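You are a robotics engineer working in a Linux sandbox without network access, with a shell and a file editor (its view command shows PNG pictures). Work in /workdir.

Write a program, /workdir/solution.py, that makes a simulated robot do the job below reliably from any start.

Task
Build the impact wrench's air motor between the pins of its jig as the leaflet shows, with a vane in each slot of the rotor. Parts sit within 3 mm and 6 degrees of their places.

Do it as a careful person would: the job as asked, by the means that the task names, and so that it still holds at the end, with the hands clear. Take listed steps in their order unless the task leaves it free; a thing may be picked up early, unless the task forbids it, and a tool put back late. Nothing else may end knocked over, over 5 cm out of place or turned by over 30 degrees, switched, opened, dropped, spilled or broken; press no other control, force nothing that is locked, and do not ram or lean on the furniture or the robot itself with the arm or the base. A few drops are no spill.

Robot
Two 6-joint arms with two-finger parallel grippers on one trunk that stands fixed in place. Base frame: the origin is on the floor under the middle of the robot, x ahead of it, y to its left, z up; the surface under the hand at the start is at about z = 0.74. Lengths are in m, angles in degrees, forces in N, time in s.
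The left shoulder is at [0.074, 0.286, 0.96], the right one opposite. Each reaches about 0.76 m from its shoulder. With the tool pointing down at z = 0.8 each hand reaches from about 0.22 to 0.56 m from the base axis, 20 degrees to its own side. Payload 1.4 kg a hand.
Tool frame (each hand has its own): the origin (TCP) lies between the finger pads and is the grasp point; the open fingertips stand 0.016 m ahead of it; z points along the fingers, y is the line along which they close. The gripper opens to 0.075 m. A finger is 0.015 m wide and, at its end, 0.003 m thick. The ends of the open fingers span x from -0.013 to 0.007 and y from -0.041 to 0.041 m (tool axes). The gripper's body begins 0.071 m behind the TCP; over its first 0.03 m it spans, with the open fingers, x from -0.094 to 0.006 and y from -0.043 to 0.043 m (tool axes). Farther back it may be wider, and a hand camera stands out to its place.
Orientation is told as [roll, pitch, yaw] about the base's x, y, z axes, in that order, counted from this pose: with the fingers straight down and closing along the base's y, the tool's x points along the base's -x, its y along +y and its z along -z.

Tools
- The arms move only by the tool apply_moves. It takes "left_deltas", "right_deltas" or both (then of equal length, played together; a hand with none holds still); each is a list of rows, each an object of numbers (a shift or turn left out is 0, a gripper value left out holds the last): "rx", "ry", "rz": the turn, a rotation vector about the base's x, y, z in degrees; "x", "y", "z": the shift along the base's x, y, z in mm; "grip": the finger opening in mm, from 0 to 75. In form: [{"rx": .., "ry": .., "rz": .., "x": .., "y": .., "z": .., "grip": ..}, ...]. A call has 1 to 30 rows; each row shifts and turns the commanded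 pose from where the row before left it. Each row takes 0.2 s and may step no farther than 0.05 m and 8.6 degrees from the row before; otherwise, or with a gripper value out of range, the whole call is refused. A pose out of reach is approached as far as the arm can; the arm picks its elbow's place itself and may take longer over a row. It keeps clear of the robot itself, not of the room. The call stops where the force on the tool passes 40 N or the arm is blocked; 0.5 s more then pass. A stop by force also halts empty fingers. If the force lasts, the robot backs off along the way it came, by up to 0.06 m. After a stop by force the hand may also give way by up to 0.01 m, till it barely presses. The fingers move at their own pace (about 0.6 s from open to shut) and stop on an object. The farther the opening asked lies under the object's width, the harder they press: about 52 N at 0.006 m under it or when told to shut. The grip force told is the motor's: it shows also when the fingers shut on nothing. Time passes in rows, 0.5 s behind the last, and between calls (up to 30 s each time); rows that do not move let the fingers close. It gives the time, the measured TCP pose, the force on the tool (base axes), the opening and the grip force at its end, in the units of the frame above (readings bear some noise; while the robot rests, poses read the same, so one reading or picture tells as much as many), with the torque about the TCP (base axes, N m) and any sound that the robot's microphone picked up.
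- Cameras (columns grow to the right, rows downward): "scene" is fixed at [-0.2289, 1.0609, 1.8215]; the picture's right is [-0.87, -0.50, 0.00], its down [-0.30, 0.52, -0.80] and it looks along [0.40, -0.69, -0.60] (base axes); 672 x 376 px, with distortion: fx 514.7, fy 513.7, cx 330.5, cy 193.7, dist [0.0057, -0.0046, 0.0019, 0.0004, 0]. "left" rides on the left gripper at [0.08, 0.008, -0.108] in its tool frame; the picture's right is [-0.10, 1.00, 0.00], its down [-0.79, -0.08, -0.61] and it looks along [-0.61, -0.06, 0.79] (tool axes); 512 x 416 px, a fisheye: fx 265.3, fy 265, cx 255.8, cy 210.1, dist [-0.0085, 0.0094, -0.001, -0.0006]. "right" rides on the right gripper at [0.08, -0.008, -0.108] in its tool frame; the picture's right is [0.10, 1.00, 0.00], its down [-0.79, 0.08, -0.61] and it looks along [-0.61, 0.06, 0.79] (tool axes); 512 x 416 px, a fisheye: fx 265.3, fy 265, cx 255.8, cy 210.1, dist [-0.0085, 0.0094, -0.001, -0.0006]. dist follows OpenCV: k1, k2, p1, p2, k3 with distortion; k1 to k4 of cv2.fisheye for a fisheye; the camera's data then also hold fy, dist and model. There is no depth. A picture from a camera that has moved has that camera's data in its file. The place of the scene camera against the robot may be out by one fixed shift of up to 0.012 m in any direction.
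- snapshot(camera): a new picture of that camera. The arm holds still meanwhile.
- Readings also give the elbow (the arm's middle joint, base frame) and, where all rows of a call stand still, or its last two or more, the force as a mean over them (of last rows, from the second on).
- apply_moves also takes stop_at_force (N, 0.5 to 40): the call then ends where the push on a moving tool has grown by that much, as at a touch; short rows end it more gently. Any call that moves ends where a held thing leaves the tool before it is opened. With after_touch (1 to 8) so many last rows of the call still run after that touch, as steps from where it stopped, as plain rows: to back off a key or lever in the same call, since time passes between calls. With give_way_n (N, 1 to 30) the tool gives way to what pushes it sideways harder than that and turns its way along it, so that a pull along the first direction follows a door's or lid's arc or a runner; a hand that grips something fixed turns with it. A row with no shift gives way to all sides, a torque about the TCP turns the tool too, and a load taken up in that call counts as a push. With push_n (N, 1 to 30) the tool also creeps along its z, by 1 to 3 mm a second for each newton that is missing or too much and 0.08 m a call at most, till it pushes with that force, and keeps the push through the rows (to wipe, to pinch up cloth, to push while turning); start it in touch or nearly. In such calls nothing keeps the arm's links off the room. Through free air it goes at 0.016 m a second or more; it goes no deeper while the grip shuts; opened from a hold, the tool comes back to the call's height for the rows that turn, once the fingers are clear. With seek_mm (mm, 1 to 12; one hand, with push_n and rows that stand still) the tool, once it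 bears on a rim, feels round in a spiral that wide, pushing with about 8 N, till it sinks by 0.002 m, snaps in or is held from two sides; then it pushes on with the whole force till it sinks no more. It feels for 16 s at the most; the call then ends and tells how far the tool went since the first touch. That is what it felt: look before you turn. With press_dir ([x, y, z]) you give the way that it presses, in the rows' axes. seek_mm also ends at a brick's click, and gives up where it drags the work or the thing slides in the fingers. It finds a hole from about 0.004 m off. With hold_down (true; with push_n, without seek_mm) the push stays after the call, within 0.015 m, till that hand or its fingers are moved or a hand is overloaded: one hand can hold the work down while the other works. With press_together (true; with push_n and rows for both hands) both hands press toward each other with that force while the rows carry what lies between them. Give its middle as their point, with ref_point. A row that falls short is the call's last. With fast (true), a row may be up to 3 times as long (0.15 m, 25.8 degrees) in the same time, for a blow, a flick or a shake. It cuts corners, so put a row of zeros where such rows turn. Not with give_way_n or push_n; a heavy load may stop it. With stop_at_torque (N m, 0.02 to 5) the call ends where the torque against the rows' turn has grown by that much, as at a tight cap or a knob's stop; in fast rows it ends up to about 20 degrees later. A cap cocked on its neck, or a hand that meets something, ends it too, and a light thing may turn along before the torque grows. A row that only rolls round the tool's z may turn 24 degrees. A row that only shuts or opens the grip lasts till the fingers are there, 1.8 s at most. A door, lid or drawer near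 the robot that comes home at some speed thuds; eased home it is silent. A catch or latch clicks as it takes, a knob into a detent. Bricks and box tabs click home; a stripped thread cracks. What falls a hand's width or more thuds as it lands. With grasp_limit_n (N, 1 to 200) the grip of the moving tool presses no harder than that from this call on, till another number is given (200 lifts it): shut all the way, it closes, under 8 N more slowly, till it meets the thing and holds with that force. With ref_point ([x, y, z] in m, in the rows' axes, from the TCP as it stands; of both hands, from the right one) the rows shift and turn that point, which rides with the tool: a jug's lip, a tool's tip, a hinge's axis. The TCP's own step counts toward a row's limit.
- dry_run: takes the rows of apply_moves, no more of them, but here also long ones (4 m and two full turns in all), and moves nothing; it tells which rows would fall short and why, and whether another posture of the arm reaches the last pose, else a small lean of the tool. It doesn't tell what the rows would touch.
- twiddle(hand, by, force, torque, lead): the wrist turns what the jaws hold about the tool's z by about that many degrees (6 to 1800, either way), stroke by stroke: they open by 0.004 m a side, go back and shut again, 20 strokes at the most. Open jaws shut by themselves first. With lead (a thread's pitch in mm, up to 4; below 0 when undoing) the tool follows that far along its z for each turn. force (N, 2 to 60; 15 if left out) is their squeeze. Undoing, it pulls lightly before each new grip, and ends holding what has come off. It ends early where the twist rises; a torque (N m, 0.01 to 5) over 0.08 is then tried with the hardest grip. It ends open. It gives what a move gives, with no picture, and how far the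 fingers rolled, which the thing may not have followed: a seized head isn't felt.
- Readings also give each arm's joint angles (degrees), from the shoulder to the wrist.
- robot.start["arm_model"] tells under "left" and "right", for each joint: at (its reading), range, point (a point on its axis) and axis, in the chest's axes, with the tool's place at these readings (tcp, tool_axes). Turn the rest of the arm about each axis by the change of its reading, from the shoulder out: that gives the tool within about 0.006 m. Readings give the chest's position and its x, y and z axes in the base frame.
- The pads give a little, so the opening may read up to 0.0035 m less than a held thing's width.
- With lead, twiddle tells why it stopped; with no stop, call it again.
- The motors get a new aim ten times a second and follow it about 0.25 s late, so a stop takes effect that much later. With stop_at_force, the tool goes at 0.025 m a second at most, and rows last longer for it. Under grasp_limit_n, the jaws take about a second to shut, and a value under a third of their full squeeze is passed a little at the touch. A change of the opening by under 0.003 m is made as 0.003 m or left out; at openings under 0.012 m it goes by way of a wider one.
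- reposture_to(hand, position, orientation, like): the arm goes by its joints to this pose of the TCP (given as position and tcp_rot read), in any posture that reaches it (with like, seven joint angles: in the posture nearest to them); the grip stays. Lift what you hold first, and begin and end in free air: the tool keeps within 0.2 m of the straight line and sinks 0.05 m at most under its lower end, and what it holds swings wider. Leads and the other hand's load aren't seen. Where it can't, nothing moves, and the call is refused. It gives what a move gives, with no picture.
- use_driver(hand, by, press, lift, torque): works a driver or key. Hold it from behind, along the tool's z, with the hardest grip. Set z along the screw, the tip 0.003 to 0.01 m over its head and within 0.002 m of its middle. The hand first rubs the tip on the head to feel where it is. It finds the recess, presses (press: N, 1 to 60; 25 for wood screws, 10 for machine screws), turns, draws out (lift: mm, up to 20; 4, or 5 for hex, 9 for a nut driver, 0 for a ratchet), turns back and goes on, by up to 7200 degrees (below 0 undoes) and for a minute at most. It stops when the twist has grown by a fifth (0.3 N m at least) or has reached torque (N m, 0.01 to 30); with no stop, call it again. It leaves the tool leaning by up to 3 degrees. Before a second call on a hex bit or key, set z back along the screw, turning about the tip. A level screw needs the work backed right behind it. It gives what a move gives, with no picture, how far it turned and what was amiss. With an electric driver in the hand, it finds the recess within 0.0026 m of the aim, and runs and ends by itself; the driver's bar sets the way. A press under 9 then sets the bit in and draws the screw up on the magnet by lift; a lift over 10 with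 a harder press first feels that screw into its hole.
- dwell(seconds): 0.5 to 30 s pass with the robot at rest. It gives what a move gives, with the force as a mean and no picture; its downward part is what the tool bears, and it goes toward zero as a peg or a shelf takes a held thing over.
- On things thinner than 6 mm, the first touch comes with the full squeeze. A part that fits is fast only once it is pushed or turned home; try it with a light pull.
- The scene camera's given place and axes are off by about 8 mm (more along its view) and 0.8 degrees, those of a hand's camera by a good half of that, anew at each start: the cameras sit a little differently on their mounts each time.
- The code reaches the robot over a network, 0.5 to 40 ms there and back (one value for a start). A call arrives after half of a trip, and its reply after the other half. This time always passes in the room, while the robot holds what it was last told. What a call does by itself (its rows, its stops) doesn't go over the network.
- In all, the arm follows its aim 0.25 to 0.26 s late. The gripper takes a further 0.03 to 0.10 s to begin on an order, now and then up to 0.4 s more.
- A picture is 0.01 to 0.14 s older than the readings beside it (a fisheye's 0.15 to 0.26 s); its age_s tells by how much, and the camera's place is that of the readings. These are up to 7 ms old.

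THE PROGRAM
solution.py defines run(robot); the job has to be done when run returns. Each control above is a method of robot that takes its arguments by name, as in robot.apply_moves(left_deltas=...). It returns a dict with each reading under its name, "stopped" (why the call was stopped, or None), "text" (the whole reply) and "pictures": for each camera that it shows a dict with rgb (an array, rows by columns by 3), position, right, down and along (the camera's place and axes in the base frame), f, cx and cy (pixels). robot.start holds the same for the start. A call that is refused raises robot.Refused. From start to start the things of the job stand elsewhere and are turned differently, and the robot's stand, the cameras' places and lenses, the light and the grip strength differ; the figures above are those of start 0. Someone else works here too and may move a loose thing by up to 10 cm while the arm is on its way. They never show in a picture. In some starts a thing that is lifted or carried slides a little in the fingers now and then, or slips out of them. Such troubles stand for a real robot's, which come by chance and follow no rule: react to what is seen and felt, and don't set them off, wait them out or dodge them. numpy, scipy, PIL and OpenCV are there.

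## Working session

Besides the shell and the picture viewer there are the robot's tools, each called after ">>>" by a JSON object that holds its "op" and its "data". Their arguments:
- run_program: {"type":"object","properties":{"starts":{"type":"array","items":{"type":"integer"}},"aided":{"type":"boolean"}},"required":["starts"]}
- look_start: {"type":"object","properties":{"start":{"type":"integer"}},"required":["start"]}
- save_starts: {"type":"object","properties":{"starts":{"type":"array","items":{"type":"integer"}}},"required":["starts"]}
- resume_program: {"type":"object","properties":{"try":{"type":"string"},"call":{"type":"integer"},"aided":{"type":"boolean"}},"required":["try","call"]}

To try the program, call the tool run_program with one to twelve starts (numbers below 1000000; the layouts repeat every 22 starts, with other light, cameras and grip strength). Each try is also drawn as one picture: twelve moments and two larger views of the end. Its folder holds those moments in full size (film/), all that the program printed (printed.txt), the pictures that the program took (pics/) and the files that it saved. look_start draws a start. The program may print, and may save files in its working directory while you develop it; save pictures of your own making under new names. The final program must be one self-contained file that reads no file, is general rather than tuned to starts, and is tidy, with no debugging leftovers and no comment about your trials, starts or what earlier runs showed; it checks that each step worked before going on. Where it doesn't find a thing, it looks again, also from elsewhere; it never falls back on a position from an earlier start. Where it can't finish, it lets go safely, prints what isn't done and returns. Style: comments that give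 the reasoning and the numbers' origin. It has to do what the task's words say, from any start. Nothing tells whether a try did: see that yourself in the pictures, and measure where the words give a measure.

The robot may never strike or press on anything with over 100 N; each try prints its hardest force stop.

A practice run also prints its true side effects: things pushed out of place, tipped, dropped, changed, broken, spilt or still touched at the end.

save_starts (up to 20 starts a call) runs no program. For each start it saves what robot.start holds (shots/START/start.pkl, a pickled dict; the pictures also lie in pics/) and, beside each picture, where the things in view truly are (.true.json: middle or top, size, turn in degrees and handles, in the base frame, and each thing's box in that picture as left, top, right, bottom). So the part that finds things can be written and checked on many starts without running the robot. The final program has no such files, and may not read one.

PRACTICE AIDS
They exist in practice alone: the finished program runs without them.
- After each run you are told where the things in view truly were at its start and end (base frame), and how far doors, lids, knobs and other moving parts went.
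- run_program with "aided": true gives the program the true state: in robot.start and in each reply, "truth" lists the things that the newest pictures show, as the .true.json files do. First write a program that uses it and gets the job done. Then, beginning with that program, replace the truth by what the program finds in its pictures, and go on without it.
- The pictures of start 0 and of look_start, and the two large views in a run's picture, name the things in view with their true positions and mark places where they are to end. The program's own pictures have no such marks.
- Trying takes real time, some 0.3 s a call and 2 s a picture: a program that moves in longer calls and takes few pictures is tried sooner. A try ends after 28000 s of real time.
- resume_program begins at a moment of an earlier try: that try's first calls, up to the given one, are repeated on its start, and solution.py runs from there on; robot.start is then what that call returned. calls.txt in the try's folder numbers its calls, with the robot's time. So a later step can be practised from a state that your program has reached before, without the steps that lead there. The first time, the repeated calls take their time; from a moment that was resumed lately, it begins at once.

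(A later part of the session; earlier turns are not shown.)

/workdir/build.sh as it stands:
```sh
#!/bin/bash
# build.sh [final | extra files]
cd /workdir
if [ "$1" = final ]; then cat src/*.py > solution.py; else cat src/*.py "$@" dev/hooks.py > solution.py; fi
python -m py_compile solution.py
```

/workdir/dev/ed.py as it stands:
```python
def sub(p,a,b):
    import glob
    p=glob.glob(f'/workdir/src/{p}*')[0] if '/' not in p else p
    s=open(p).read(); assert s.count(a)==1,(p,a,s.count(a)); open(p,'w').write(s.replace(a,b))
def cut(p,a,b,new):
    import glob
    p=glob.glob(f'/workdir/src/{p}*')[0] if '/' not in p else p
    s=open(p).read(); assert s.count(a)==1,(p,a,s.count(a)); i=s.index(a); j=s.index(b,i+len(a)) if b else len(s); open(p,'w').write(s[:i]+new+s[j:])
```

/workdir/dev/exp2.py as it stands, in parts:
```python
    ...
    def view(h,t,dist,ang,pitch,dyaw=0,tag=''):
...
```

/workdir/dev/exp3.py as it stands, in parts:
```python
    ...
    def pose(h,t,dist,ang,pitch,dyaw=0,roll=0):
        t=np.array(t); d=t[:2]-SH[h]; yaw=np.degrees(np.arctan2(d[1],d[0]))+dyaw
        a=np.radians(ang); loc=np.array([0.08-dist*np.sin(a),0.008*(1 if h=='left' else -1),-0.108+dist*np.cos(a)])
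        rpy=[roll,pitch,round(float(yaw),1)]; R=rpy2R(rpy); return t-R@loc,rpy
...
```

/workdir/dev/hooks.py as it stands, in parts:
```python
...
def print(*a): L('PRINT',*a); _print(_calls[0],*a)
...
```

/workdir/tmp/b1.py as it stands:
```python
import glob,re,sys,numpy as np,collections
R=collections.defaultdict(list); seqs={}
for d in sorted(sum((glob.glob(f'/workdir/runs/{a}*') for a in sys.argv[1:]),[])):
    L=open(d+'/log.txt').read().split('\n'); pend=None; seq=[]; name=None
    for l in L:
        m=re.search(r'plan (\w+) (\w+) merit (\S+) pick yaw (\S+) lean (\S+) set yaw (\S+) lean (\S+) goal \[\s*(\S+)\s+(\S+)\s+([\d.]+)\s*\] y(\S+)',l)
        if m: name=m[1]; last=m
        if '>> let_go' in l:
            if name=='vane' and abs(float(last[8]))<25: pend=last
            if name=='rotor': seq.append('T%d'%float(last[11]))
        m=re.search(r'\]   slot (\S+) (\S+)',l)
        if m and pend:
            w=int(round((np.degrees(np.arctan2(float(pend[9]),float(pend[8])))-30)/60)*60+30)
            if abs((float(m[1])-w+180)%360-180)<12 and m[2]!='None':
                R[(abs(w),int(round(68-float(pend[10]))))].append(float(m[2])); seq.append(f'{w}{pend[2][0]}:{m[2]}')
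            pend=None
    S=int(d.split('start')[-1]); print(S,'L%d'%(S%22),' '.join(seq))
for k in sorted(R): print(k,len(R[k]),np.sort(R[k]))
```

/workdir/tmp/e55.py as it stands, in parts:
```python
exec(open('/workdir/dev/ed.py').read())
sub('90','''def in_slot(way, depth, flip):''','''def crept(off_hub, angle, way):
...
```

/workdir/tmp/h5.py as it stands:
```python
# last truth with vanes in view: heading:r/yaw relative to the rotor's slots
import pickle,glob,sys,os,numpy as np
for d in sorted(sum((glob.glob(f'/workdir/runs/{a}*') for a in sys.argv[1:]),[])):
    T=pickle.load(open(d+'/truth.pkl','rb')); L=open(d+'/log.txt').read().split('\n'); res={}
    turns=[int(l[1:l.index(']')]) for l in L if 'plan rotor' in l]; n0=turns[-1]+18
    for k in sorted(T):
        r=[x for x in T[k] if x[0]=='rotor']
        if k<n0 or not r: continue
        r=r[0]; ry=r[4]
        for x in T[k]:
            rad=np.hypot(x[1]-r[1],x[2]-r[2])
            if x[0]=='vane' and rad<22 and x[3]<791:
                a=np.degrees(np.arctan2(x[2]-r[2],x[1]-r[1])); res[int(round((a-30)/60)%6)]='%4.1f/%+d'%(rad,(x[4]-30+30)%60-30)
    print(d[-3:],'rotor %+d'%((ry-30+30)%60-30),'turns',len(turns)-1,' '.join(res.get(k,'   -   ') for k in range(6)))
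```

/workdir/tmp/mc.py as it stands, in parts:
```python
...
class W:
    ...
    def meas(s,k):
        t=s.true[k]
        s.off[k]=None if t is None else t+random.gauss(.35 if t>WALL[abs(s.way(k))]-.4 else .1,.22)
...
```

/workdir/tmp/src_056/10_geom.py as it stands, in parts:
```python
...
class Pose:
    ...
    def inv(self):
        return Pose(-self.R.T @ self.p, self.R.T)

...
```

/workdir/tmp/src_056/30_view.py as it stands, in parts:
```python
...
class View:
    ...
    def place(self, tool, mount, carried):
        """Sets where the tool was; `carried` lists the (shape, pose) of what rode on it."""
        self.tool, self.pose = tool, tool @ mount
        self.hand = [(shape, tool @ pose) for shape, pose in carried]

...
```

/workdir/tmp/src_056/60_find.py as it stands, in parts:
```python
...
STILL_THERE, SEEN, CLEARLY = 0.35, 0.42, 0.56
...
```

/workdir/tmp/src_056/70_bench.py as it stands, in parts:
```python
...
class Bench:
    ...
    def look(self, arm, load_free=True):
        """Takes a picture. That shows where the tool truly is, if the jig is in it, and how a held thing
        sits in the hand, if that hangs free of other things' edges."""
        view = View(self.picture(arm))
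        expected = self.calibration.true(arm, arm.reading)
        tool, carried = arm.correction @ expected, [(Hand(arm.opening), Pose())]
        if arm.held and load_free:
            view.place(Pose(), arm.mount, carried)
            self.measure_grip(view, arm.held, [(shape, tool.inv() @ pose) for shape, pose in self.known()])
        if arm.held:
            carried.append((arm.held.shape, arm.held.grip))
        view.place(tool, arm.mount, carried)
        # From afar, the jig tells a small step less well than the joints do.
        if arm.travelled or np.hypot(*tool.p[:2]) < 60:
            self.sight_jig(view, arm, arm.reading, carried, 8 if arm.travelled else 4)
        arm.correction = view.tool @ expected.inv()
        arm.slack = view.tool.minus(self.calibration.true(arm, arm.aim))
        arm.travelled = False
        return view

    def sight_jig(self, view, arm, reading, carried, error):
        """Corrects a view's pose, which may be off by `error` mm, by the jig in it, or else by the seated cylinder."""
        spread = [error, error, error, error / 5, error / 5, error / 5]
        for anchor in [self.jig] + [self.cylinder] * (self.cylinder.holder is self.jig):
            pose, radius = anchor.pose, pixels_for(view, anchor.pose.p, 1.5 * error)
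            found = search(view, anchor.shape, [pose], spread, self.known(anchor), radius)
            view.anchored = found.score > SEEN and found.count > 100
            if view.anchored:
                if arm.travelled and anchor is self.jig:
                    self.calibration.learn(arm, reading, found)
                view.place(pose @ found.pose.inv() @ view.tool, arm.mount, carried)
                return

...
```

```bash
cd /workdir && cat > tmp/e58.py <<'EOF'
exec(open('/workdir/dev/ed.py').read())
sub('70','''        # From afar, the jig tells a small step less well than the joints do.
        if arm.travelled or np.hypot(*tool.p[:2]) < 60:
            self.sight_jig(view, arm, arm.reading, carried, 8 if arm.travelled else 4)
''','''        if np.hypot(*tool.p[:2]) < 60:
            self.sight_jig(view, arm, arm.reading, carried, 8 if arm.travelled else 4)
        elif arm.travelled:  # from afar, the jig tells a small step less well than the joints do, and may be misread
            self.sight_jig(view, arm, arm.reading, carried, 8, most=9)
''')
sub('70','''    def sight_jig(self, view, arm, reading, carried, error):
        """Corrects a view's pose, which may be off by `error` mm, by the jig in it, or else by the seated cylinder."""
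''','''    def sight_jig(self, view, arm, reading, carried, error, most=np.inf):
        """Corrects a view's pose, which may be off by `error` mm, by the jig in it, or else by the seated cylinder.
        A correction of over `most` mm is not believed."""
''')
sub('70','''            view.anchored = found.score > SEEN and found.count > 100
''','''            tool = pose @ found.pose.inv() @ view.tool
            view.anchored = found.score > SEEN and found.count > 100 and np.linalg.norm(tool.p - view.tool.p) < most
''')
sub('70',"view.place(pose @ found.pose.inv() @ view.tool, arm.mount, carried)","view.place(tool, arm.mount, carried)")
EOF
python tmp/e58.py && ./build.sh && awk 'length>120' src/*.py; grep -n "anchored" src/*.py
```

```text
src/30_view.py:17:        self.pose, self.tool, self.hand, self.anchored = self.told, None, [], False
src/70_bench.py:94:            view.anchored = found.score > SEEN and found.count > 100 and np.linalg.norm(tool.p - view.tool.p) < most
src/70_bench.py:95:            if view.anchored:
src/70_bench.py:115:            return view.anchored
src/80_moves.py:206:        if not self.see(view, base) and not (base.holder and view.anchored):
```

>>> {"op": "run_program", "data": {"starts": [451,452,453,454,455,456,457,458,459,463], "aided": true}}

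```text
start 451: the program ran to its end; ended at 621 s after 428 calls; force stops 0; side effects: none; picture: runs/059_start451/film.png
truly, at the start (base frame, m): black end plate middle [0.454, 0.152, 0.746], turned 142.0 degrees; motor cylinder middle [0.369, 0.045, 0.76], turned -17.0 degrees; slotted rotor middle [0.519, -0.123, 0.783], turned -90.0 degrees; bronze end plate middle [0.54, 0.167, 0.746], turned -84.0 degrees; fibre vane middle [0.408, -0.089, 0.764], turned -90.0 degrees; fibre vane middle [0.453, -0.089, 0.764], turned -90.0 degrees; fibre vane middle [0.408, -0.124, 0.764], turned -90.0 degrees; fibre vane middle [0.453, -0.124, 0.764], turned -90.0 degrees; fibre vane middle [0.408, -0.159, 0.764], turned -90.0 degrees; fibre vane middle [0.453, -0.159, 0.764], turned -90.0 degrees; steel planet gear middle [0.366, 0.458, 0.746], turned -90.0 degrees; steel planet gear middle [0.366, 0.406, 0.746], turned -90.0 degrees; steel planet gear middle [0.366, 0.51, 0.746], turned -90.0 degrees; steel planet gear middle [0.366, 0.354, 0.746], turned -90.0 degrees; bronze planet gear middle [0.421, 0.453, 0.745], turned -90.0 degrees; small ball bearing middle [0.421, 0.405, 0.744], turned -90.0 degrees
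truly, at the end (base frame, m): black end plate middle [0.501, 0.005, 0.762], turned 90.0 degrees; motor cylinder middle [0.501, 0.005, 0.788], turned -90.0 degrees; slotted rotor middle [0.501, 0.005, 0.793], turned -30.0 degrees; bronze end plate middle [0.501, 0.005, 0.814], turned -91.0 degrees; chisel grease pot middle [0.346, -0.337, 0.76], turned -90.0 degrees; care kit tray middle [0.181, -0.432, 0.752], turned -90.0 degrees; small oil bottle middle [0.346, -0.507, 0.783], turned -90.0 degrees; red pot lid middle [0.348, -0.428, 0.745], turned 90.0 degrees; steel planet gear middle [0.366, 0.406, 0.746], turned -90.0 degrees; steel planet gear middle [0.366, 0.354, 0.746], turned -90.0 degrees; steel planet gear middle [0.366, 0.458, 0.746], turned -90.0 degrees; spare motor brush middle [0.421, -0.377, 0.754], turned -90.0 degrees; spare motor brush middle [0.421, -0.437, 0.754], turned -90.0 degrees; steel planet gear middle [0.366, 0.51, 0.746], turned -90.0 degrees; small ball bearing middle [0.421, 0.405, 0.744], turned -90.0 degrees; bronze planet gear middle [0.421, 0.453, 0.745], turned -90.0 degrees
428 the air motor is built

start 452: the program ran to its end; ended at 701 s after 479 calls; force stops 0; side effects: none; picture: runs/059_start452/film.png
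truly, at the start (base frame, m): black end plate middle [0.405, 0.151, 0.746], turned 41.0 degrees; motor cylinder middle [0.412, 0.292, 0.76], turned -39.0 degrees; slotted rotor middle [0.475, -0.12, 0.783], turned -95.0 degrees; bronze end plate middle [0.518, 0.222, 0.746], turned -81.0 degrees; fibre vane middle [0.368, -0.075, 0.764], turned -95.0 degrees; fibre vane middle [0.412, -0.079, 0.764], turned -95.0 degrees; fibre vane middle [0.364, -0.11, 0.764], turned -95.0 degrees; fibre vane middle [0.409, -0.114, 0.764], turned -95.0 degrees; fibre vane middle [0.361, -0.145, 0.764], turned -95.0 degrees; fibre vane middle [0.406, -0.149, 0.764], turned -95.0 degrees; vane rack middle [0.427, -0.116, 0.749], turned -95.0 degrees; chisel grease pot middle [0.346, -0.337, 0.76], turned -90.0 degrees; spare motor brush middle [0.421, -0.377, 0.754], turned -90.0 degrees; care kit tray middle [0.181, -0.432, 0.752], turned -90.0 degrees; red pot lid middle [0.348, -0.427, 0.745], turned 90.0 degrees; steel planet gear middle [0.366, 0.354, 0.746], turned -90.0 degrees
truly, at the end (base frame, m): black end plate middle [0.501, 0.005, 0.762], turned 90.0 degrees; motor cylinder middle [0.501, 0.005, 0.788], turned -90.0 degrees; slotted rotor middle [0.501, 0.005, 0.793], turned -90.0 degrees; bronze end plate middle [0.501, 0.005, 0.814], turned -90.0 degrees; chisel grease pot middle [0.346, -0.337, 0.76], turned -90.0 degrees; care kit tray middle [0.181, -0.432, 0.752], turned -90.0 degrees; red pot lid middle [0.348, -0.427, 0.745], turned 90.0 degrees; small oil bottle middle [0.346, -0.507, 0.783], turned -90.0 degrees; steel planet gear middle [0.366, 0.354, 0.746], turned -90.0 degrees; spare motor brush middle [0.421, -0.377, 0.754], turned -90.0 degrees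; spare motor brush middle [0.421, -0.437, 0.754], turned -90.0 degrees; small ball bearing middle [0.421, 0.405, 0.744], turned -90.0 degrees; knurled nut middle [0.476, 0.44, 0.749], turned 90.0 degrees; black planet carrier middle [0.546, 0.412, 0.773], turned -90.0 degrees; motor pinion middle [0.546, 0.348, 0.772], turned -90.0 degrees; output carrier middle [0.546, 0.488, 0.774], turned -90.0 degrees
479 the air motor is built

start 453: the program ran to its end; ended at 1191 s after 772 calls; force stops 0; side effects: none; picture: runs/059_start453/film.png
truly, at the start (base frame, m): black end plate middle [0.51, 0.163, 0.746], turned 101.0 degrees; motor cylinder middle [0.52, 0.072, 0.76], turned -102.0 degrees; slotted rotor middle [0.62, -0.204, 0.783], turned -83.0 degrees; bronze end plate middle [0.651, 0.165, 0.746], turned -69.0 degrees; fibre vane middle [0.506, -0.182, 0.764], turned -83.0 degrees; fibre vane middle [0.551, -0.176, 0.764], turned -83.0 degrees; fibre vane middle [0.51, -0.216, 0.764], turned -83.0 degrees; fibre vane middle [0.555, -0.211, 0.764], turned -83.0 degrees; fibre vane middle [0.514, -0.251, 0.764], turned -83.0 degrees; fibre vane middle [0.559, -0.246, 0.764], turned -83.0 degrees; steel planet gear middle [0.466, 0.408, 0.746], turned -90.0 degrees; steel planet gear middle [0.466, 0.46, 0.746], turned -90.0 degrees; steel planet gear middle [0.466, 0.356, 0.746], turned -90.0 degrees; chisel grease pot middle [0.446, -0.387, 0.76], turned -90.0 degrees; steel planet gear middle [0.466, 0.304, 0.746], turned -90.0 degrees; care kit tray middle [0.281, -0.482, 0.752], turned -90.0 degrees
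truly, at the end (base frame, m): black end plate middle [0.601, -0.045, 0.762], turned 90.0 degrees; motor cylinder middle [0.601, -0.045, 0.788], turned -90.0 degrees; slotted rotor middle [0.601, -0.045, 0.793], turned 32.0 degrees; bronze end plate middle [0.601, -0.045, 0.814], turned -89.0 degrees; care kit tray middle [0.281, -0.482, 0.752], turned -90.0 degrees; chisel grease pot middle [0.446, -0.387, 0.76], turned -90.0 degrees; red pot lid middle [0.448, -0.478, 0.745], turned 90.0 degrees; steel planet gear middle [0.466, 0.408, 0.746], turned -90.0 degrees; steel planet gear middle [0.466, 0.356, 0.746], turned -90.0 degrees; steel planet gear middle [0.466, 0.46, 0.746], turned -90.0 degrees; small oil bottle middle [0.446, -0.557, 0.783], turned -90.0 degrees; steel planet gear middle [0.466, 0.304, 0.746], turned -90.0 degrees; spare motor brush middle [0.521, -0.427, 0.754], turned -90.0 degrees; small ball bearing middle [0.521, 0.355, 0.744], turned -90.0 degrees; spare motor brush middle [0.521, -0.487, 0.754], turned -90.0 degrees; bronze planet gear middle [0.521, 0.455, 0.745], turned -90.0 degrees
609 the bronze end plate is not where it was; looking again
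674 the bronze end plate is not where it was; looking again
772 the air motor is built

start 454: the program ran to its end; ended at 807 s after 540 calls; force stops 0; side effects: none; picture: runs/059_start454/film.png
truly, at the start (base frame, m): black end plate middle [0.432, 0.063, 0.746], turned -136.0 degrees; motor cylinder middle [0.44, 0.189, 0.76], turned 153.0 degrees; slotted rotor middle [0.622, -0.148, 0.758], turned 87.0 degrees; bronze end plate middle [0.595, 0.113, 0.746], turned -62.0 degrees; fibre vane middle [0.418, -0.088, 0.764], turned -92.0 degrees; fibre vane middle [0.463, -0.09, 0.764], turned -92.0 degrees; fibre vane middle [0.417, -0.123, 0.764], turned -92.0 degrees; fibre vane middle [0.462, -0.125, 0.764], turned -92.0 degrees; fibre vane middle [0.415, -0.158, 0.764], turned -92.0 degrees; fibre vane middle [0.46, -0.16, 0.764], turned -92.0 degrees; chisel grease pot middle [0.396, -0.337, 0.76], turned -90.0 degrees; care kit tray middle [0.231, -0.432, 0.752], turned -90.0 degrees; vane rack middle [0.48, -0.126, 0.749], turned -92.0 degrees; spare motor brush middle [0.471, -0.377, 0.754], turned -90.0 degrees; red pot lid middle [0.398, -0.428, 0.745], turned 90.0 degrees; spare motor brush middle [0.471, -0.437, 0.754], turned -90.0 degrees
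truly, at the end (base frame, m): black end plate middle [0.551, 0.005, 0.762], turned -90.0 degrees; motor cylinder middle [0.551, 0.005, 0.788], turned -90.0 degrees; slotted rotor middle [0.551, 0.005, 0.793], turned 89.0 degrees; bronze end plate middle [0.551, 0.005, 0.814], turned -90.0 degrees; care kit tray middle [0.231, -0.432, 0.752], turned -90.0 degrees; chisel grease pot middle [0.396, -0.337, 0.76], turned -90.0 degrees; small oil bottle middle [0.396, -0.507, 0.783], turned -90.0 degrees; red pot lid middle [0.398, -0.428, 0.745], turned 90.0 degrees; spare motor brush middle [0.471, -0.377, 0.754], turned -90.0 degrees; spare motor brush middle [0.471, -0.437, 0.754], turned -90.0 degrees; black planet carrier middle [0.596, 0.412, 0.773], turned -90.0 degrees; output carrier middle [0.596, 0.488, 0.774], turned -90.0 degrees; motor pinion middle [0.596, 0.348, 0.772], turned -90.0 degrees; shaft rack middle [0.596, 0.42, 0.753], turned -90.0 degrees; vane rack middle [0.478, -0.126, 0.749], turned -93.0 degrees
540 the air motor is built

start 455: the program ran to its end; ended at 723 s after 509 calls; force stops 0; side effects: none; picture: runs/059_start455/film.png
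truly, at the start (base frame, m): black end plate middle [0.414, 0.136, 0.746], turned -109.0 degrees; motor cylinder middle [0.537, 0.15, 0.76], turned 120.0 degrees; slotted rotor middle [0.508, -0.125, 0.783], turned -79.0 degrees; bronze end plate middle [0.401, 0.016, 0.746], turned 14.0 degrees; fibre vane middle [0.392, -0.112, 0.764], turned -79.0 degrees; fibre vane middle [0.436, -0.103, 0.764], turned -79.0 degrees; fibre vane middle [0.399, -0.146, 0.764], turned -79.0 degrees; fibre vane middle [0.443, -0.137, 0.764], turned -79.0 degrees; fibre vane middle [0.406, -0.181, 0.764], turned -79.0 degrees; fibre vane middle [0.45, -0.172, 0.764], turned -79.0 degrees; chisel grease pot middle [0.346, -0.337, 0.76], turned -90.0 degrees; vane rack middle [0.461, -0.134, 0.749], turned -79.0 degrees; spare motor brush middle [0.421, -0.377, 0.754], turned -90.0 degrees; care kit tray middle [0.181, -0.432, 0.752], turned -90.0 degrees; red pot lid middle [0.348, -0.427, 0.745], turned 90.0 degrees; spare motor brush middle [0.421, -0.437, 0.754], turned -90.0 degrees
truly, at the end (base frame, m): black end plate middle [0.501, 0.005, 0.762], turned -90.0 degrees; motor cylinder middle [0.501, 0.005, 0.788], turned -90.0 degrees; slotted rotor middle [0.501, 0.005, 0.793], turned -90.0 degrees; bronze end plate middle [0.501, 0.005, 0.814], turned -91.0 degrees; chisel grease pot middle [0.346, -0.337, 0.76], turned -90.0 degrees; care kit tray middle [0.181, -0.432, 0.752], turned -90.0 degrees; small oil bottle middle [0.346, -0.507, 0.783], turned -90.0 degrees; red pot lid middle [0.348, -0.427, 0.745], turned 90.0 degrees; steel planet gear middle [0.366, 0.406, 0.746], turned -90.0 degrees; steel planet gear middle [0.366, 0.354, 0.746], turned -90.0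 degrees; spare motor brush middle [0.421, -0.377, 0.754], turned -90.0 degrees; spare motor brush middle [0.421, -0.437, 0.754], turned -90.0 degrees; small ball bearing middle [0.421, 0.405, 0.744], turned -90.0 degrees; knurled nut middle [0.476, 0.44, 0.749], turned 90.0 degrees; black planet carrier middle [0.546, 0.412, 0.773], turned -90.0 degrees; motor pinion middle [0.546, 0.348, 0.772], turned -90.0 degrees
509 the air motor is built

start 456: the program ran to its end; ended at 617 s after 452 calls; force stops 0; side effects: none; picture: runs/059_start456/film.png
truly, at the start (base frame, m): black end plate middle [0.372, 0.136, 0.746], turned 120.0 degrees; motor cylinder middle [0.47, 0.339, 0.76], turned 137.0 degrees; slotted rotor middle [0.46, -0.115, 0.783], turned -95.0 degrees; bronze end plate middle [0.47, 0.222, 0.746], turned -31.0 degrees; fibre vane middle [0.353, -0.071, 0.764], turned -95.0 degrees; fibre vane middle [0.397, -0.075, 0.764], turned -95.0 degrees; fibre vane middle [0.35, -0.106, 0.764], turned -95.0 degrees; fibre vane middle [0.395, -0.11, 0.764], turned -95.0 degrees; fibre vane middle [0.347, -0.141, 0.764], turned -95.0 degrees; fibre vane middle [0.392, -0.145, 0.764], turned -95.0 degrees; chisel grease pot middle [0.346, -0.287, 0.76], turned -90.0 degrees; vane rack middle [0.413, -0.111, 0.749], turned -95.0 degrees; spare motor brush middle [0.421, -0.327, 0.754], turned -90.0 degrees; red pot lid middle [0.348, -0.378, 0.745], turned 90.0 degrees; spare motor brush middle [0.421, -0.387, 0.754], turned -90.0 degrees; care kit tray middle [0.181, -0.382, 0.752], turned -90.0 degrees
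truly, at the end (base frame, m): black end plate middle [0.501, 0.055, 0.762], turned 90.0 degrees; motor cylinder middle [0.501, 0.055, 0.788], turned -91.0 degrees; slotted rotor middle [0.501, 0.055, 0.793], turned -89.0 degrees; bronze end plate middle [0.501, 0.055, 0.814], turned -90.0 degrees; small oil bottle middle [0.346, -0.457, 0.783], turned -90.0 degrees; red pot lid middle [0.348, -0.378, 0.745], turned 90.0 degrees; care kit tray middle [0.181, -0.382, 0.752], turned -90.0 degrees; chisel grease pot middle [0.346, -0.287, 0.76], turned -90.0 degrees; spare motor brush middle [0.421, -0.387, 0.754], turned -90.0 degrees; spare motor brush middle [0.421, -0.327, 0.754], turned -90.0 degrees; motor pinion middle [0.546, 0.398, 0.772], turned -90.0 degrees; black planet carrier middle [0.546, 0.462, 0.773], turned -90.0 degrees; shaft rack middle [0.546, 0.47, 0.753], turned -90.0 degrees; output carrier middle [0.546, 0.538, 0.774], turned -90.0 degrees; vane rack middle [0.411, -0.11, 0.749], turned -94.0 degrees
452 the air motor is built

start 457: the program ran to its end; ended at 692 s after 489 calls; force stops 0; side effects: none; picture: runs/059_start457/film.png
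truly, at the start (base frame, m): black end plate middle [0.447, 0.163, 0.746], turned -135.0 degrees; motor cylinder middle [0.458, 0.265, 0.76], turned 7.0 degrees; slotted rotor middle [0.583, -0.098, 0.762], turned -102.0 degrees; bronze end plate middle [0.393, 0.047, 0.746], turned -54.0 degrees; fibre vane middle [0.391, -0.06, 0.764], turned -94.0 degrees; fibre vane middle [0.436, -0.063, 0.764], turned -94.0 degrees; fibre vane middle [0.389, -0.095, 0.764], turned -94.0 degrees; fibre vane middle [0.434, -0.098, 0.764], turned -94.0 degrees; fibre vane middle [0.386, -0.129, 0.764], turned -94.0 degrees; fibre vane middle [0.431, -0.133, 0.764], turned -94.0 degrees; chisel grease pot middle [0.346, -0.287, 0.76], turned -90.0 degrees; vane rack middle [0.452, -0.099, 0.749], turned -94.0 degrees; spare motor brush middle [0.421, -0.327, 0.754], turned -90.0 degrees; care kit tray middle [0.181, -0.382, 0.752], turned -90.0 degrees; red pot lid middle [0.348, -0.378, 0.745], turned 90.0 degrees; spare motor brush middle [0.421, -0.387, 0.754], turned -90.0 degrees
truly, at the end (base frame, m): black end plate middle [0.501, 0.055, 0.762], turned -90.0 degrees; motor cylinder middle [0.501, 0.055, 0.788], turned -90.0 degrees; slotted rotor middle [0.501, 0.055, 0.793], turned 149.0 degrees; bronze end plate middle [0.501, 0.055, 0.814], turned -91.0 degrees; small oil bottle middle [0.346, -0.457, 0.783], turned -90.0 degrees; red pot lid middle [0.348, -0.378, 0.745], turned 90.0 degrees; care kit tray middle [0.181, -0.382, 0.752], turned -90.0 degrees; steel planet gear middle [0.366, 0.404, 0.746], turned -90.0 degrees; chisel grease pot middle [0.346, -0.287, 0.76], turned -90.0 degrees; steel planet gear middle [0.366, 0.456, 0.746], turned -90.0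 degrees; spare motor brush middle [0.421, -0.387, 0.754], turned -90.0 degrees; spare motor brush middle [0.421, -0.327, 0.754], turned -90.0 degrees; small ball bearing middle [0.421, 0.455, 0.744], turned -90.0 degrees; knurled nut middle [0.476, 0.49, 0.749], turned 90.0 degrees; motor pinion middle [0.546, 0.398, 0.772], turned -90.0 degrees; black planet carrier middle [0.546, 0.462, 0.773], turned -90.0 degrees
489 the air motor is built

start 458: the program ran to its end; ended at 731 s after 488 calls; force stops 0; side effects: none; picture: runs/059_start458/film.png
truly, at the start (base frame, m): black end plate middle [0.384, 0.111, 0.746], turned 101.0 degrees; motor cylinder middle [0.493, 0.127, 0.76], turned -112.0 degrees; slotted rotor middle [0.548, -0.147, 0.758], turned -123.0 degrees; bronze end plate middle [0.391, 0.025, 0.746], turned -100.0 degrees; fibre vane middle [0.371, -0.062, 0.764], turned -110.0 degrees; fibre vane middle [0.414, -0.078, 0.764], turned -110.0 degrees; fibre vane middle [0.359, -0.095, 0.764], turned -110.0 degrees; fibre vane middle [0.402, -0.111, 0.764], turned -110.0 degrees; fibre vane middle [0.347, -0.128, 0.764], turned -110.0 degrees; fibre vane middle [0.39, -0.143, 0.764], turned -110.0 degrees; vane rack middle [0.419, -0.117, 0.749], turned -110.0 degrees; chisel grease pot middle [0.346, -0.337, 0.76], turned -90.0 degrees; spare motor brush middle [0.421, -0.377, 0.754], turned -90.0 degrees; care kit tray middle [0.181, -0.432, 0.752], turned -90.0 degrees; red pot lid middle [0.348, -0.427, 0.745], turned 90.0 degrees; steel planet gear middle [0.366, 0.354, 0.746], turned -90.0 degrees
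truly, at the end (base frame, m): black end plate middle [0.501, 0.005, 0.762], turned 90.0 degrees; motor cylinder middle [0.501, 0.006, 0.788], turned -90.0 degrees; slotted rotor middle [0.501, 0.005, 0.793], turned -151.0 degrees; bronze end plate middle [0.501, 0.005, 0.814], turned -91.0 degrees; chisel grease pot middle [0.346, -0.337, 0.76], turned -90.0 degrees; care kit tray middle [0.181, -0.432, 0.752], turned -90.0 degrees; small oil bottle middle [0.346, -0.507, 0.783], turned -90.0 degrees; red pot lid middle [0.348, -0.427, 0.745], turned 90.0 degrees; spare motor brush middle [0.421, -0.377, 0.754], turned -90.0 degrees; spare motor brush middle [0.421, -0.437, 0.754], turned -90.0 degrees; vane rack middle [0.419, -0.117, 0.749], turned -110.0 degrees
488 the air motor is built

start 459: the program ran to its end; ended at 629 s after 443 calls; force stops 0; side effects: none; picture: runs/059_start459/film.png
truly, at the start (base frame, m): black end plate middle [0.366, 0.193, 0.746], turned 17.0 degrees; motor cylinder middle [0.416, -0.023, 0.76], turned -48.0 degrees; slotted rotor middle [0.525, -0.161, 0.783], turned -99.0 degrees; bronze end plate middle [0.54, 0.212, 0.746], turned -121.0 degrees; fibre vane middle [0.422, -0.108, 0.764], turned -99.0 degrees; fibre vane middle [0.466, -0.115, 0.764], turned -99.0 degrees; fibre vane middle [0.416, -0.143, 0.764], turned -99.0 degrees; fibre vane middle [0.46, -0.15, 0.764], turned -99.0 degrees; fibre vane middle [0.41, -0.177, 0.764], turned -99.0 degrees; fibre vane middle [0.455, -0.184, 0.764], turned -99.0 degrees; small oil bottle middle [0.346, -0.507, 0.783], turned -90.0 degrees; care kit tray middle [0.181, -0.432, 0.752], turned -90.0 degrees; red pot lid middle [0.348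, -0.427, 0.745], turned 90.0 degrees; chisel grease pot middle [0.346, -0.337, 0.76], turned -90.0 degrees; spare motor brush middle [0.421, -0.437, 0.754], turned -90.0 degrees; spare motor brush middle [0.421, -0.377, 0.754], turned -90.0 degrees
truly, at the end (base frame, m): black end plate middle [0.501, 0.005, 0.762], turned -91.0 degrees; motor cylinder middle [0.501, 0.005, 0.788], turned -90.0 degrees; slotted rotor middle [0.501, 0.005, 0.793], turned -89.0 degrees; bronze end plate middle [0.501, 0.005, 0.814], turned -90.0 degrees; chisel grease pot middle [0.346, -0.337, 0.76], turned -90.0 degrees; care kit tray middle [0.181, -0.432, 0.752], turned -90.0 degrees; red pot lid middle [0.348, -0.427, 0.745], turned 90.0 degrees; small oil bottle middle [0.346, -0.507, 0.783], turned -90.0 degrees; steel planet gear middle [0.366, 0.406, 0.746], turned -90.0 degrees; steel planet gear middle [0.366, 0.354, 0.746], turned -90.0 degrees; steel planet gear middle [0.366, 0.458, 0.746], turned -90.0 degrees; spare motor brush middle [0.421, -0.377, 0.754], turned -90.0 degrees; steel planet gear middle [0.366, 0.51, 0.746], turned -90.0 degrees; spare motor brush middle [0.421, -0.437, 0.754], turned -90.0 degrees; small ball bearing middle [0.421, 0.405, 0.744], turned -90.0 degrees; bronze planet gear middle [0.421, 0.453, 0.745], turned -90.0 degrees
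443 the air motor is built

start 463: the program ran to its end; ended at 652 s after 471 calls; force stops 0; side effects: none; picture: runs/059_start463/film.png
truly, at the start (base frame, m): black end plate middle [0.428, 0.088, 0.746], turned 80.0 degrees; motor cylinder middle [0.523, 0.197, 0.76], turned 137.0 degrees; slotted rotor middle [0.617, -0.074, 0.776], turned 3.0 degrees; bronze end plate middle [0.435, 0.272, 0.746], turned -178.0 degrees; fibre vane middle [0.436, -0.084, 0.764], turned -79.0 degrees; fibre vane middle [0.48, -0.076, 0.764], turned -79.0 degrees; fibre vane middle [0.443, -0.118, 0.764], turned -79.0 degrees; fibre vane middle [0.487, -0.11, 0.764], turned -79.0 degrees; fibre vane middle [0.449, -0.153, 0.764], turned -79.0 degrees; fibre vane middle [0.493, -0.145, 0.764], turned -79.0 degrees; chisel grease pot middle [0.396, -0.287, 0.76], turned -90.0 degrees; care kit tray middle [0.231, -0.382, 0.752], turned -90.0 degrees; vane rack middle [0.505, -0.107, 0.749], turned -79.0 degrees; red pot lid middle [0.398, -0.378, 0.745], turned 90.0 degrees; spare motor brush middle [0.471, -0.327, 0.754], turned -90.0 degrees; spare motor brush middle [0.471, -0.387, 0.754], turned -90.0 degrees
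truly, at the end (base frame, m): black end plate middle [0.551, 0.055, 0.762], turned 90.0 degrees; motor cylinder middle [0.551, 0.055, 0.788], turned -90.0 degrees; slotted rotor middle [0.551, 0.055, 0.793], turned -30.0 degrees; bronze end plate middle [0.551, 0.055, 0.814], turned 90.0 degrees; care kit tray middle [0.231, -0.382, 0.752], turned -90.0 degrees; small oil bottle middle [0.396, -0.457, 0.783], turned -90.0 degrees; red pot lid middle [0.398, -0.378, 0.745], turned 90.0 degrees; steel planet gear middle [0.416, 0.404, 0.746], turned -90.0 degrees; chisel grease pot middle [0.396, -0.287, 0.76], turned -90.0 degrees; steel planet gear middle [0.416, 0.456, 0.746], turned -90.0 degrees; spare motor brush middle [0.471, -0.387, 0.754], turned -90.0 degrees; spare motor brush middle [0.471, -0.327, 0.754], turned -90.0 degrees; small ball bearing middle [0.471, 0.455, 0.744], turned -90.0 degrees; bronze planet gear middle [0.471, 0.503, 0.745], turned -90.0 degrees; knurled nut middle [0.526, 0.49, 0.749], turned 90.0 degrees; knurled nut middle [0.526, 0.55, 0.749], turned 90.0 degrees
471 the air motor is built
```

```bash
cd /workdir && python tmp/h5.py 059; python tmp/b1.py 059 | head -10; python dev/stat.py 059 | grep -v "^[0-9]* L"
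```

```text
451 rotor +0 turns 0 11.7/+1 13.0/+0 12.5/+0 11.7/+2 13.0/+0 12.5/-3
452 rotor +0 turns 0 13.9/+0 12.0/+0 12.5/-1 11.7/-1 13.0/+1 12.5/+1
453 rotor +2 turns 6 13.0/+0 13.0/+1 13.4/+1 13.0/+1 14.0/+0 13.9/-1
454 rotor -1 turns 3 12.5/+0 13.0/+0 11.7/+0 11.7/+1 13.0/+0 12.5/+0
455 rotor +0 turns 1 12.5/+0 12.0/+0 12.5/+0 12.5/+0 13.0/+0 12.5/+0
456 rotor +1 turns 0 12.5/+0 12.0/-1 12.5/+1 12.2/+1 12.0/+0 12.5/+0
457 rotor -1 turns 3 13.4/-1 13.0/-1 12.5/+0 12.5/+1 13.0/+0 12.2/-1
458 rotor -1 turns 2 12.5/-2 12.0/-1 13.0/-1 12.5/+0 15.0/-1 13.9/+1
459 rotor +1 turns 0 11.7/+1 12.0/-1 13.0/+0 12.5/+1 12.0/-1 12.5/+1
463 rotor +0 turns 1 13.4/-1 12.0/-1 11.7/+1 13.0/+0 13.0/+0 14.8/+0
451 L11 T30 30r:-0.4 150r:0.9 -30l:0.5 90l:1.7 -90r:1.0 -150l:1.6
452 L12 T30 30r:1.8 -30l:0.7 90l:0.2 -90r:1.0 150r:1.2 -150l:1.5
453 L13 T30 -150r:1.3 T-30 -150r:1.0 T30 30r:-0.2 T-30 30r:2.2 T41 T90 30r:2.0 -150r:1.7 T90 T90
454 L14 T108 T30 -30l:0.7 150l:1.8 T-30 30r:-0.1 -30l:-0.4 150l:1.0 -150r:1.5
455 L15 T30 30r:-0.0 -30l:1.7 90l:0.4 -90r:3.0 T-30 90l:0.3 150l:1.2
456 L16 T30 30l:0.2 -30l:0.2 90l:0.6 -90r:0.3 150l:1.8 -150l:1.9
457 L17 T-93 T90 30l:1.8 -30l:-0.0 90l:1.0 -90r:0.9 150l:1.6 -150l:1.4 T90 T90
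458 L18 T101 T30 30r:-0.1 -30l:1.2 90l:0.1 -90r:2.6 150l:1.8 -150r:1.6
459 L19 T30 30r:-0.3 -30r:1.6 90l:0.3 -90r:-0.0 150l:1.4 -150r:1.0
463 L1 T30 -30l:1.6 150l:1.0 T-30 30l:1.2 -30l:2.2 150l:0.8 -150l:1.2
    244:vane gripscore 0.35/62 | 281:vane gripscore 0.35/53 | 428:the air motor is built
    347:vane gripscore 0.31/50 | 479:the air motor is built
    609:the bronze end plate is not where it was | 674:the bronze end plate is not where it was | 749:bronze gripscore 0.34/147 | 752:bronze gripscore 0.35/147 | 755:bronze gripscore 0.34/147 | 772:the air motor is built
    540:the air motor is built
    201:(in) the hand doesn't bring the vane to its plac | 288:vane gripscore 0.34/57 | 509:the air motor is built
    452:the air motor is built
    489:the air motor is built
    488:the air motor is built
    443:the air motor is built
    159:vane gripscore 0.37/61 | 471:the air motor is built
```

```bash
cd /workdir && awk -F'[][]' '$2>=598 && $2<=760' runs/059_start453/log.txt | grep -v ">> \|miss\|slot\|grip" | cut -c1-190 | head -50; cat > tmp/h6.py <<'EOF'
# measured (last look) against true radius, for opposite pairs
import pickle,glob,sys,re,numpy as np
rows=[]
for d in sorted(sum((glob.glob(f'/workdir/runs/{a}*') for a in sys.argv[1:]),[])):
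    try: T=pickle.load(open(d+'/truth.pkl','rb')); L=open(d+'/log.txt').read().split('\n')
    except: continue
    turns=[int(l[1:l.index(']')]) for l in L if 'plan rotor' in l]
    if not T or not turns: continue
    n0=turns[-1]+14; res={}; meas={}
    for k in sorted(T):
        r=[x for x in T[k] if x[0]=='rotor']
        if k<n0 or not r: continue
        r=r[0]
        for x in T[k]:
            if x[0]=='vane' and np.hypot(x[1]-r[1],x[2]-r[2])<22 and x[3]<791:
                a=np.degrees(np.arctan2(x[2]-r[2],x[1]-r[1])); w=int(round((a-30)/60)%6); t=np.radians(30+60*w)
                res[w]=(x[1]-r[1])*np.cos(t)+(x[2]-r[2])*np.sin(t)-11.9
    for l in L:
        m=re.match(r'\[(\d+)\]   slot (\S+) (\S+)',l)
        if m and int(m[1])>=n0 and m[3]!='None': meas[int(round((float(m[2])-30)/60)%6)]=float(m[3])
    for w in range(6):
        if w in res and w in meas: rows.append((30+60*w,meas[w],res[w],res.get((w+3)%6,np.nan)-meas.get((w+3)%6,np.nan)))
R=np.array(rows)
for w in (30,330,90,270,150,210):
    s=R[R[:,0]==w]; out=[]
    for lo,hi in((-2,.5),(.5,1.2),(1.2,2),(2,2.6),(2.6,9)):
        q=s[(s[:,1]>=lo)&(s[:,1]<hi)]
        out.append('%2d %+.2f±%.2f'%(len(q),(q[:,2]-q[:,1]).mean(),(q[:,2]-q[:,1]).std()) if len(q) else '      -      ')
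    print('%4d'%w,' | '.join(out))
EOF
python tmp/h6.py 048 049 05
```

```text
[599] look left A tool [  4.5  -1.2 118.7] corr [ 0.4  0.4 -0.1  0.2  0.1  0.3] lag [ 4.  -1.8  1. ] open 19.1 
[599]   see_seated rotor True 0.74/137 [-0.2  0.3 28. ] y91.4 t0.0 moved [ 0.3  0.1 -0.2 -0.1  0.1 -0.4]
[599] plan bronze end plate left merit 42 pick yaw -33 lean 46 set yaw -54 lean 45 goal [ 0.  0. 68.] y-90.0 t0.0 0.1s
[603] look left A tool [ 42.4 216.   55.6] corr [-0.7  2.1 -0.1 -0.2  0.4  0.5] lag [ 1.2 -2.4  0.6] open 75.0 
[603]   see bronze end plate True 0.54/251 [ 49.2 213.1  -0.4] y-68.5 t0.9 moved [ 0.7  1.  -2.7 -0.8  0.6  0.6]
[606] look left - tool [ 42.5 217.5  28.1] corr [-0.6  2.  -0.1 -0.2  0.5  0.5] lag [ 1.3 -2.2  1.3] open 75.0 
[606]   see bronze end plate True 0.47/249 [ 52.1 214.2  -0.7] y-69.7 t1.6 moved [ 2.9  1.1 -0.3 -0.6 -0.5 -1.3]
[609] look left - tool [ 46.5 219.1  17.2] corr [-0.7  2.  -0.1 -0.2  0.5  0.5] lag [ 2.7 -2.   1.6] open 75.0 
[609]   see bronze end plate False 0.34/168 [ 51.  211.7  -0.7] y-68.9 t1.2 moved 
[609] << TROUBLE close_on the bronze end plate is not where it was
[609] PRINT the bronze end plate is not where it was; looking again
[609] STEP ['bronze end plate'] 1 doubt
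[615] look right A tool [  0.5   1.7 118.4] corr [ 0.5 -0.  -0.  -0.   0.1  0.2] lag [-0.1  1.8  0.4] open 19.1 
[615]   see_seated bronze end plate False 0.14/161 [-5.5  3.5 66.6] y-69.7 t0.0 moved 
[619] look left A tool [  2.6   0.  120.2] corr [0.3 0.5 0.2 0.1 0.  0.1] lag [ 2.2 -0.6  2. ] open 75.0 
[619]   see_seated bronze end plate False 0.09/170 [-0.8  2.3 66.9] y-69.7 t0.0 moved 
[646] find rack True [ -32.2 -163.5    0.5] y-83.4 t0.9 cpu 97
[646] find bronze end plate True [ 48.1 212.9   2.5] y-68.4 t1.3 cpu 98
[646] STEP ['bronze end plate'] 1 
[649] look right A tool [ -4.    4.7 117.7] corr [-0.8  1.9  0.4 -0.1  0.1  0.3] lag [-3.1  2.6 -0.7] open 75.0 
[649]   see_seated rotor True 0.76/172 [-0.3 -0.  28. ] y91.5 t0.0 moved [-0.1 -0.3 -0.   0.  -0.   0.1]
[653] look left A tool [ -2.8   0.4 119.6] corr [-0.3  0.2  0.   0.1 -0.1  0.1] lag [-2.5  0.2  1.5] open 75.0 
[653]   see_seated rotor True 0.71/119 [-0.1  0.1 28. ] y91.4 t0.0 moved [ 0.2  0.1 -0.1 -0.   0.  -0.1]
[657] look right A tool [  0.9  -1.5 116.9] corr [ 0.6 -1.1  0.2  0.   0.  -0.2] lag [ 0.2 -0.3 -1.3] open 75.0 
[657]   see_seated rotor True 0.63/124 [-0.3 -0.4 27.8] y92.0 t0.1 moved [-0.1 -0.5 -0.1 -0.  -0.   0.6]
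[660] look right A tool [ -0.1   1.1 115.7] corr [ 0.5 -0.5 -0.4 -0.   0.2  0.1] lag [-0.6  1.6 -1.9] open 75.0 
[660]   see_seated rotor True 0.76/158 [-0.5  0.  28.1] y91.7 t0.0 moved [-0.2  0.4  0.3  0.1 -0.  -0.3]
[664] look left A tool [ -3.1   1.  121. ] corr [-0.   0.2  0.2  0.2  0.   0.2] lag [-3.   0.7  2.7] open 75.0 
[664]   see_seated rotor True 0.74/141 [-0.1  0.1 28.1] y91.8 t0.0 moved [ 0.4  0.1 -0.  -0.   0.1  0.1]
[664] plan bronze end plate left merit 40 pick yaw -20 lean 46 set yaw -42 lean 45 goal [ 0.  0. 68.] y-90.0 t0.0 0.1s
[668] look left A tool [ 37.8 219.7  60.5] corr [ 0.   4.5  5.3  1.1  0.5 -0.1] lag [-2.7 -0.6 -0.2] open 75.0 
[668]   see bronze end plate True 0.54/251 [ 50.5 216.4   4.7] y-69.2 t1.4 moved [ 2.5  3.4  2.2  0.9  0.2 -0.7]
[671] look left - tool [ 42.7 220.2  34. ] corr [-0.1  5.1  5.4  1.1  0.5 -0.1] lag [-2.8  0.1  1.2] open 75.0 
[671]   see bronze end plate True 0.50/249 [ 53.1 217.6   5. ] y-69.7 t1.5 moved [ 2.6  1.2  0.3 -0.1 -0.2 -0.6]
[674] look left - tool [ 44.8 219.5  23.6] corr [-0.2  5.3  5.3  1.1  0.5 -0.1] lag [-3.4 -0.9  2.1] open 75.0 
[674]   see bronze end plate False 0.29/124 [ 51.  216.3   5.4] y-69.6 t1.1 moved 
[674] << TROUBLE close_on the bronze end plate is not where it was
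[674] PRINT the bronze end plate is not where it was; looking again
[674] STEP ['bronze end plate'] 1 doubt
[680] look right A tool [ -1.7  -0.6 117.4] corr [ 0.3 -0.2  0.1 -0.   0.1  0.1] lag [-2.1 -0.5 -0.7] open 75.0 
[680]   see_seated bronze end plate False 0.13/166 [-5.7  0.1 66.5] y-69.7 t0.0 moved 
[684] look left A tool [ -3.2   0.9 118.6] corr [-0.2  0.   0.1  0.1 -0.   0.2] lag [-3.   0.9  0.4] open 75.0 
[684]   see_seated bronze end plate False 0.09/155 [ 1.4 -4.6 70.5] y-69.7 t0.0 moved 
[710] find rack True [ -32.2 -165.8    0.8] y-83.4 t0.3 cpu 110
[714] look left - tool [ 49.3 213.1 115.3] corr [0. 0. 0. 0. 0. 0.] lag [ 1.3  1.  -2.7] open 75.0 
[714] find bronze end plate True [ 49.6 212.3   1.2] y-70.3 t0.7 cpu 112
[714] STEP ['bronze end plate'] 1 
[718] look right A tool [  1.1   1.5 118.1] corr [-0.1  0.   0.3  0.1  0.1  0.2] lag [ 1.2  1.5 -0.2] open 75.0 
[718]   see_seated rotor True 0.75/178 [-0.2 -0.  28.1] y92.1 t0.0 moved [-0.1 -0.1  0.   0.  -0.   0.3]
[722] look left A tool [  1.9   0.1 116.5] corr [-0.3  0.1  0.  -0.  -0.1  0.1] lag [ 2.2 -0.  -1.5] open 75.0 
  30 24 +0.35±0.49 |  6 +0.02±0.46 |  9 +0.27±0.28 |  5 +0.12±0.53 |  7 -0.17±0.56
 330 22 +0.59±0.37 | 11 +0.13±0.65 |  7 -0.04±0.54 |  4 +0.01±0.40 |  6 +0.12±0.47
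  90 13 -0.05±0.37 | 12 -0.33±0.40 | 14 -0.26±0.47 |  5 -0.50±0.58 |  4 -0.18±0.37
 270  8 -0.05±0.42 | 13 -0.01±0.37 | 13 -0.31±0.34 |  9 -0.28±0.47 |  8 -0.14±0.42
 150       -       | 23 -0.55±0.55 | 30 -0.54±0.46 |       -       |       -      
 210  1 -0.64±0.00 | 23 -0.63±0.56 | 28 -0.51±0.52 |       -       |       -      
```

```bash
cd /workdir && cat dev/show.py | head -40; grep -n "STILL_THERE\|^SEEN\|CLEARLY" src/30_view.py; awk -F'[][]' '$2>=734 && $2<=772' runs/059_start453/log.txt | grep -v ">> \|slot" | cut -c1-170 | head -40
```

```text
# show.py run cols size which [zoom] : overlays of looks. which: comma list of call numbers or a:b ; zoom: class name to crop round
exec(open('/workdir/dev/common.py').read())
def load_view(rec):
    v=View(rec['pic']); T=[(globals()[n](),Pose(*p) if p else None,Pose(*g) if g else None) for n,p,g in rec['things']]
    v.place(Pose(*rec['tool']),Pose(*rec['mount']),[(Hand(rec['opening']),Pose())]+[(s,g) for s,p,g in T if g]); v.T=T
    return v
def draw(v,size,zoom=None,marks=True):
    items=[]; crop=[0,0,512,416]; hand=v.hand; known=[(s,p) for s,p,g in v.T if p and not g]; pts=[]
    for s,p,g in v.T:
        if g: v.hand=hand[:1]; e=placed(visible_edges(v,s,v.tool@g,known),v.tool@g); v.hand=hand
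        elif p: e=placed(visible_edges(v,s,p,[k for k in known if k[0] is not s]),p)
        else: continue
        if len(e):
            items.append(e)
            if zoom and (type(s).__name__ in zoom.split('+') or 'held' in zoom and g): pts.append(v.pixels(e[:,:3]))
    if zoom and zoom[0].isdigit(): crop=[int(x) for x in zoom.split(',')]
    elif pts:
        a=np.vstack(pts); c=(a.min(0)+a.max(0))/2; r=np.ptp(a,axis=0).max()/2+15
        crop=[*np.maximum(c-r,0).astype(int),*np.minimum(c+r,[512,416]).astype(int)]
    return overlay(v,items if marks else [],size,crop)
if __name__=='__main__':
    ims=[]
    for run in sys.argv[1].split(','):
        V=pickle.load(open(glob.glob(f'/workdir/runs/*{run}/views.pkl')[-1],'rb')); w=sys.argv[4]
        ns=[n for n in V if int(w.split(':')[0])<=n<=int(w.split(':')[1])] if ':' in w else [int(x) for x in w.split(',')]
        for n in ns:
            im=draw(load_view(V[n]),int(sys.argv[3]),sys.argv[5] if len(sys.argv)>5 and sys.argv[5]!='-' else None,len(sys.argv)<7); cv2.putText(im,f'{run[-6:]}:{n}',(4,14),0,.5,(0,255,255),1); ims.append(im)
    sheet(ims,int(sys.argv[2]),'/workdir/tmp/a.png')
[737] look left - tool [ 44.  213.4  53.8] corr [0. 0. 0. 0. 0. 0.] lag [ 2.3 -0.3 -0.2] open 75.0 
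[737]   see bronze end plate True 0.54/251 [ 50.1 211.4   0. ] y-68.3 t1.4 moved [ 0.4 -0.9 -1.2  0.2 -0.6  2. ]
[740] look left - tool [ 40.9 213.3  27.1] corr [ 0. -0. -0.  0. -0. -0.] lag [ 1.3  0.5 -0.9] open 75.0 
[740]   see bronze end plate True 0.49/250 [ 51.  211.4   0.3] y-69.4 t1.4 moved [ 1.   0.   0.3 -0.4 -0.  -1. ]
[743] look left - tool [ 43.8 212.4  19.1] corr [ 0.  0. -0.  0.  0. -0.] lag [2.2 0.2 0.2] open 75.0 
[743]   see bronze end plate True 0.38/168 [ 50.8 211.1   0.3] y-70.4 t0.9 moved [-0.2 -0.3  0.   0.1  0.5 -1. ]
[744]   shut at 53.1
[749]   grip 0.34/147 [0. 0. 0. 0. 0. 0.]
[749] look left A tool [ -7.8   2.6 113.2] corr [-1.4 -0.9 -0.8 -0.  -0.1 -0.2] lag [-0.2  0.2 -1.4] open 53.1 held [-1.8 -0.6 94.2] y-90.3 t0.3
[752]   grip 0.35/147 [0. 0. 0. 0. 0. 0.]
[752] look left A tool [ -5.7   3.3 108. ] corr [-0.5  0.1 -0.8 -0.  -0.1 -0.1] lag [-0.8 -0.9  0.1] open 53.1 held [ 0.2 -0.2 89.1] y-89.8 t0.4
[752]   miss [ 0.2  0.2  1.6 -0.1 -0.4  0.2]
[755]   grip 0.34/147 [0. 0. 0. 0. 0. 0.]
[755] look left A tool [ -6.    4.  106.7] corr [-0.8  0.1 -0.8 -0.1 -0.3 -0.1] lag [-0.5 -0.2  0.4] open 53.1 held [-0.   0.6 87.8] y-89.6 t0.3
[755]   miss [-0.6 -0.   0.3 -0.  -0.3  0.4]
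[758] look left A tool [-5.4  2.7 98.7] corr [-0.7 -0.3  0.1 -0.1 -0.2 -0.2] lag [-0.1 -0.5  1.7] open 53.1 held [ 0.6 -0.7 79.8] y-90.6 t0.4
[758]   miss [ 0.7  0.6  2.3  0.3  0.3 -0.6]
[758] << lower 2.3
[761] look left A tool [-5.5  2.6 90.7] corr [-0.2  0.1  0.3 -0.  -0.2 -0.1] lag [-0.7 -0.9  3.1] open 53.1 held [ 0.5 -0.7 71.8] y-90.8 t0.5
[761]   miss [ 0.7  0.5  3.8  0.2  0.4 -0.8]
[761] << lower 3.8
[764] look left A tool [-5.5  2.6 87.3] corr [-0.7 -0.1  0.1 -0.1 -0.3 -0.2] lag [-0.1 -0.8  2.9] open 53.1 held [ 0.6 -0.7 68.4] y-90.8 t0.6
[764]   miss [ 0.7  0.6  3.4  0.4  0.4 -0.8]
[764] << lower 3.4
[768] look left A tool [ -1.5  -0.1 120.3] corr [-0.1 -0.1 -0.7 -0.1  0.1 -0.5] lag [ 3.2 -3.5  1.8] open 63.3 
[768]   see_seated bronze end plate True 0.50/143 [-0.1 -0.1 68.5] y-89.5 t0.1 moved [-0.1 -0.1  0.5 -0.1 -0.1  0.5]
[772] PRINT the air motor is built
[772] cpu 123
```

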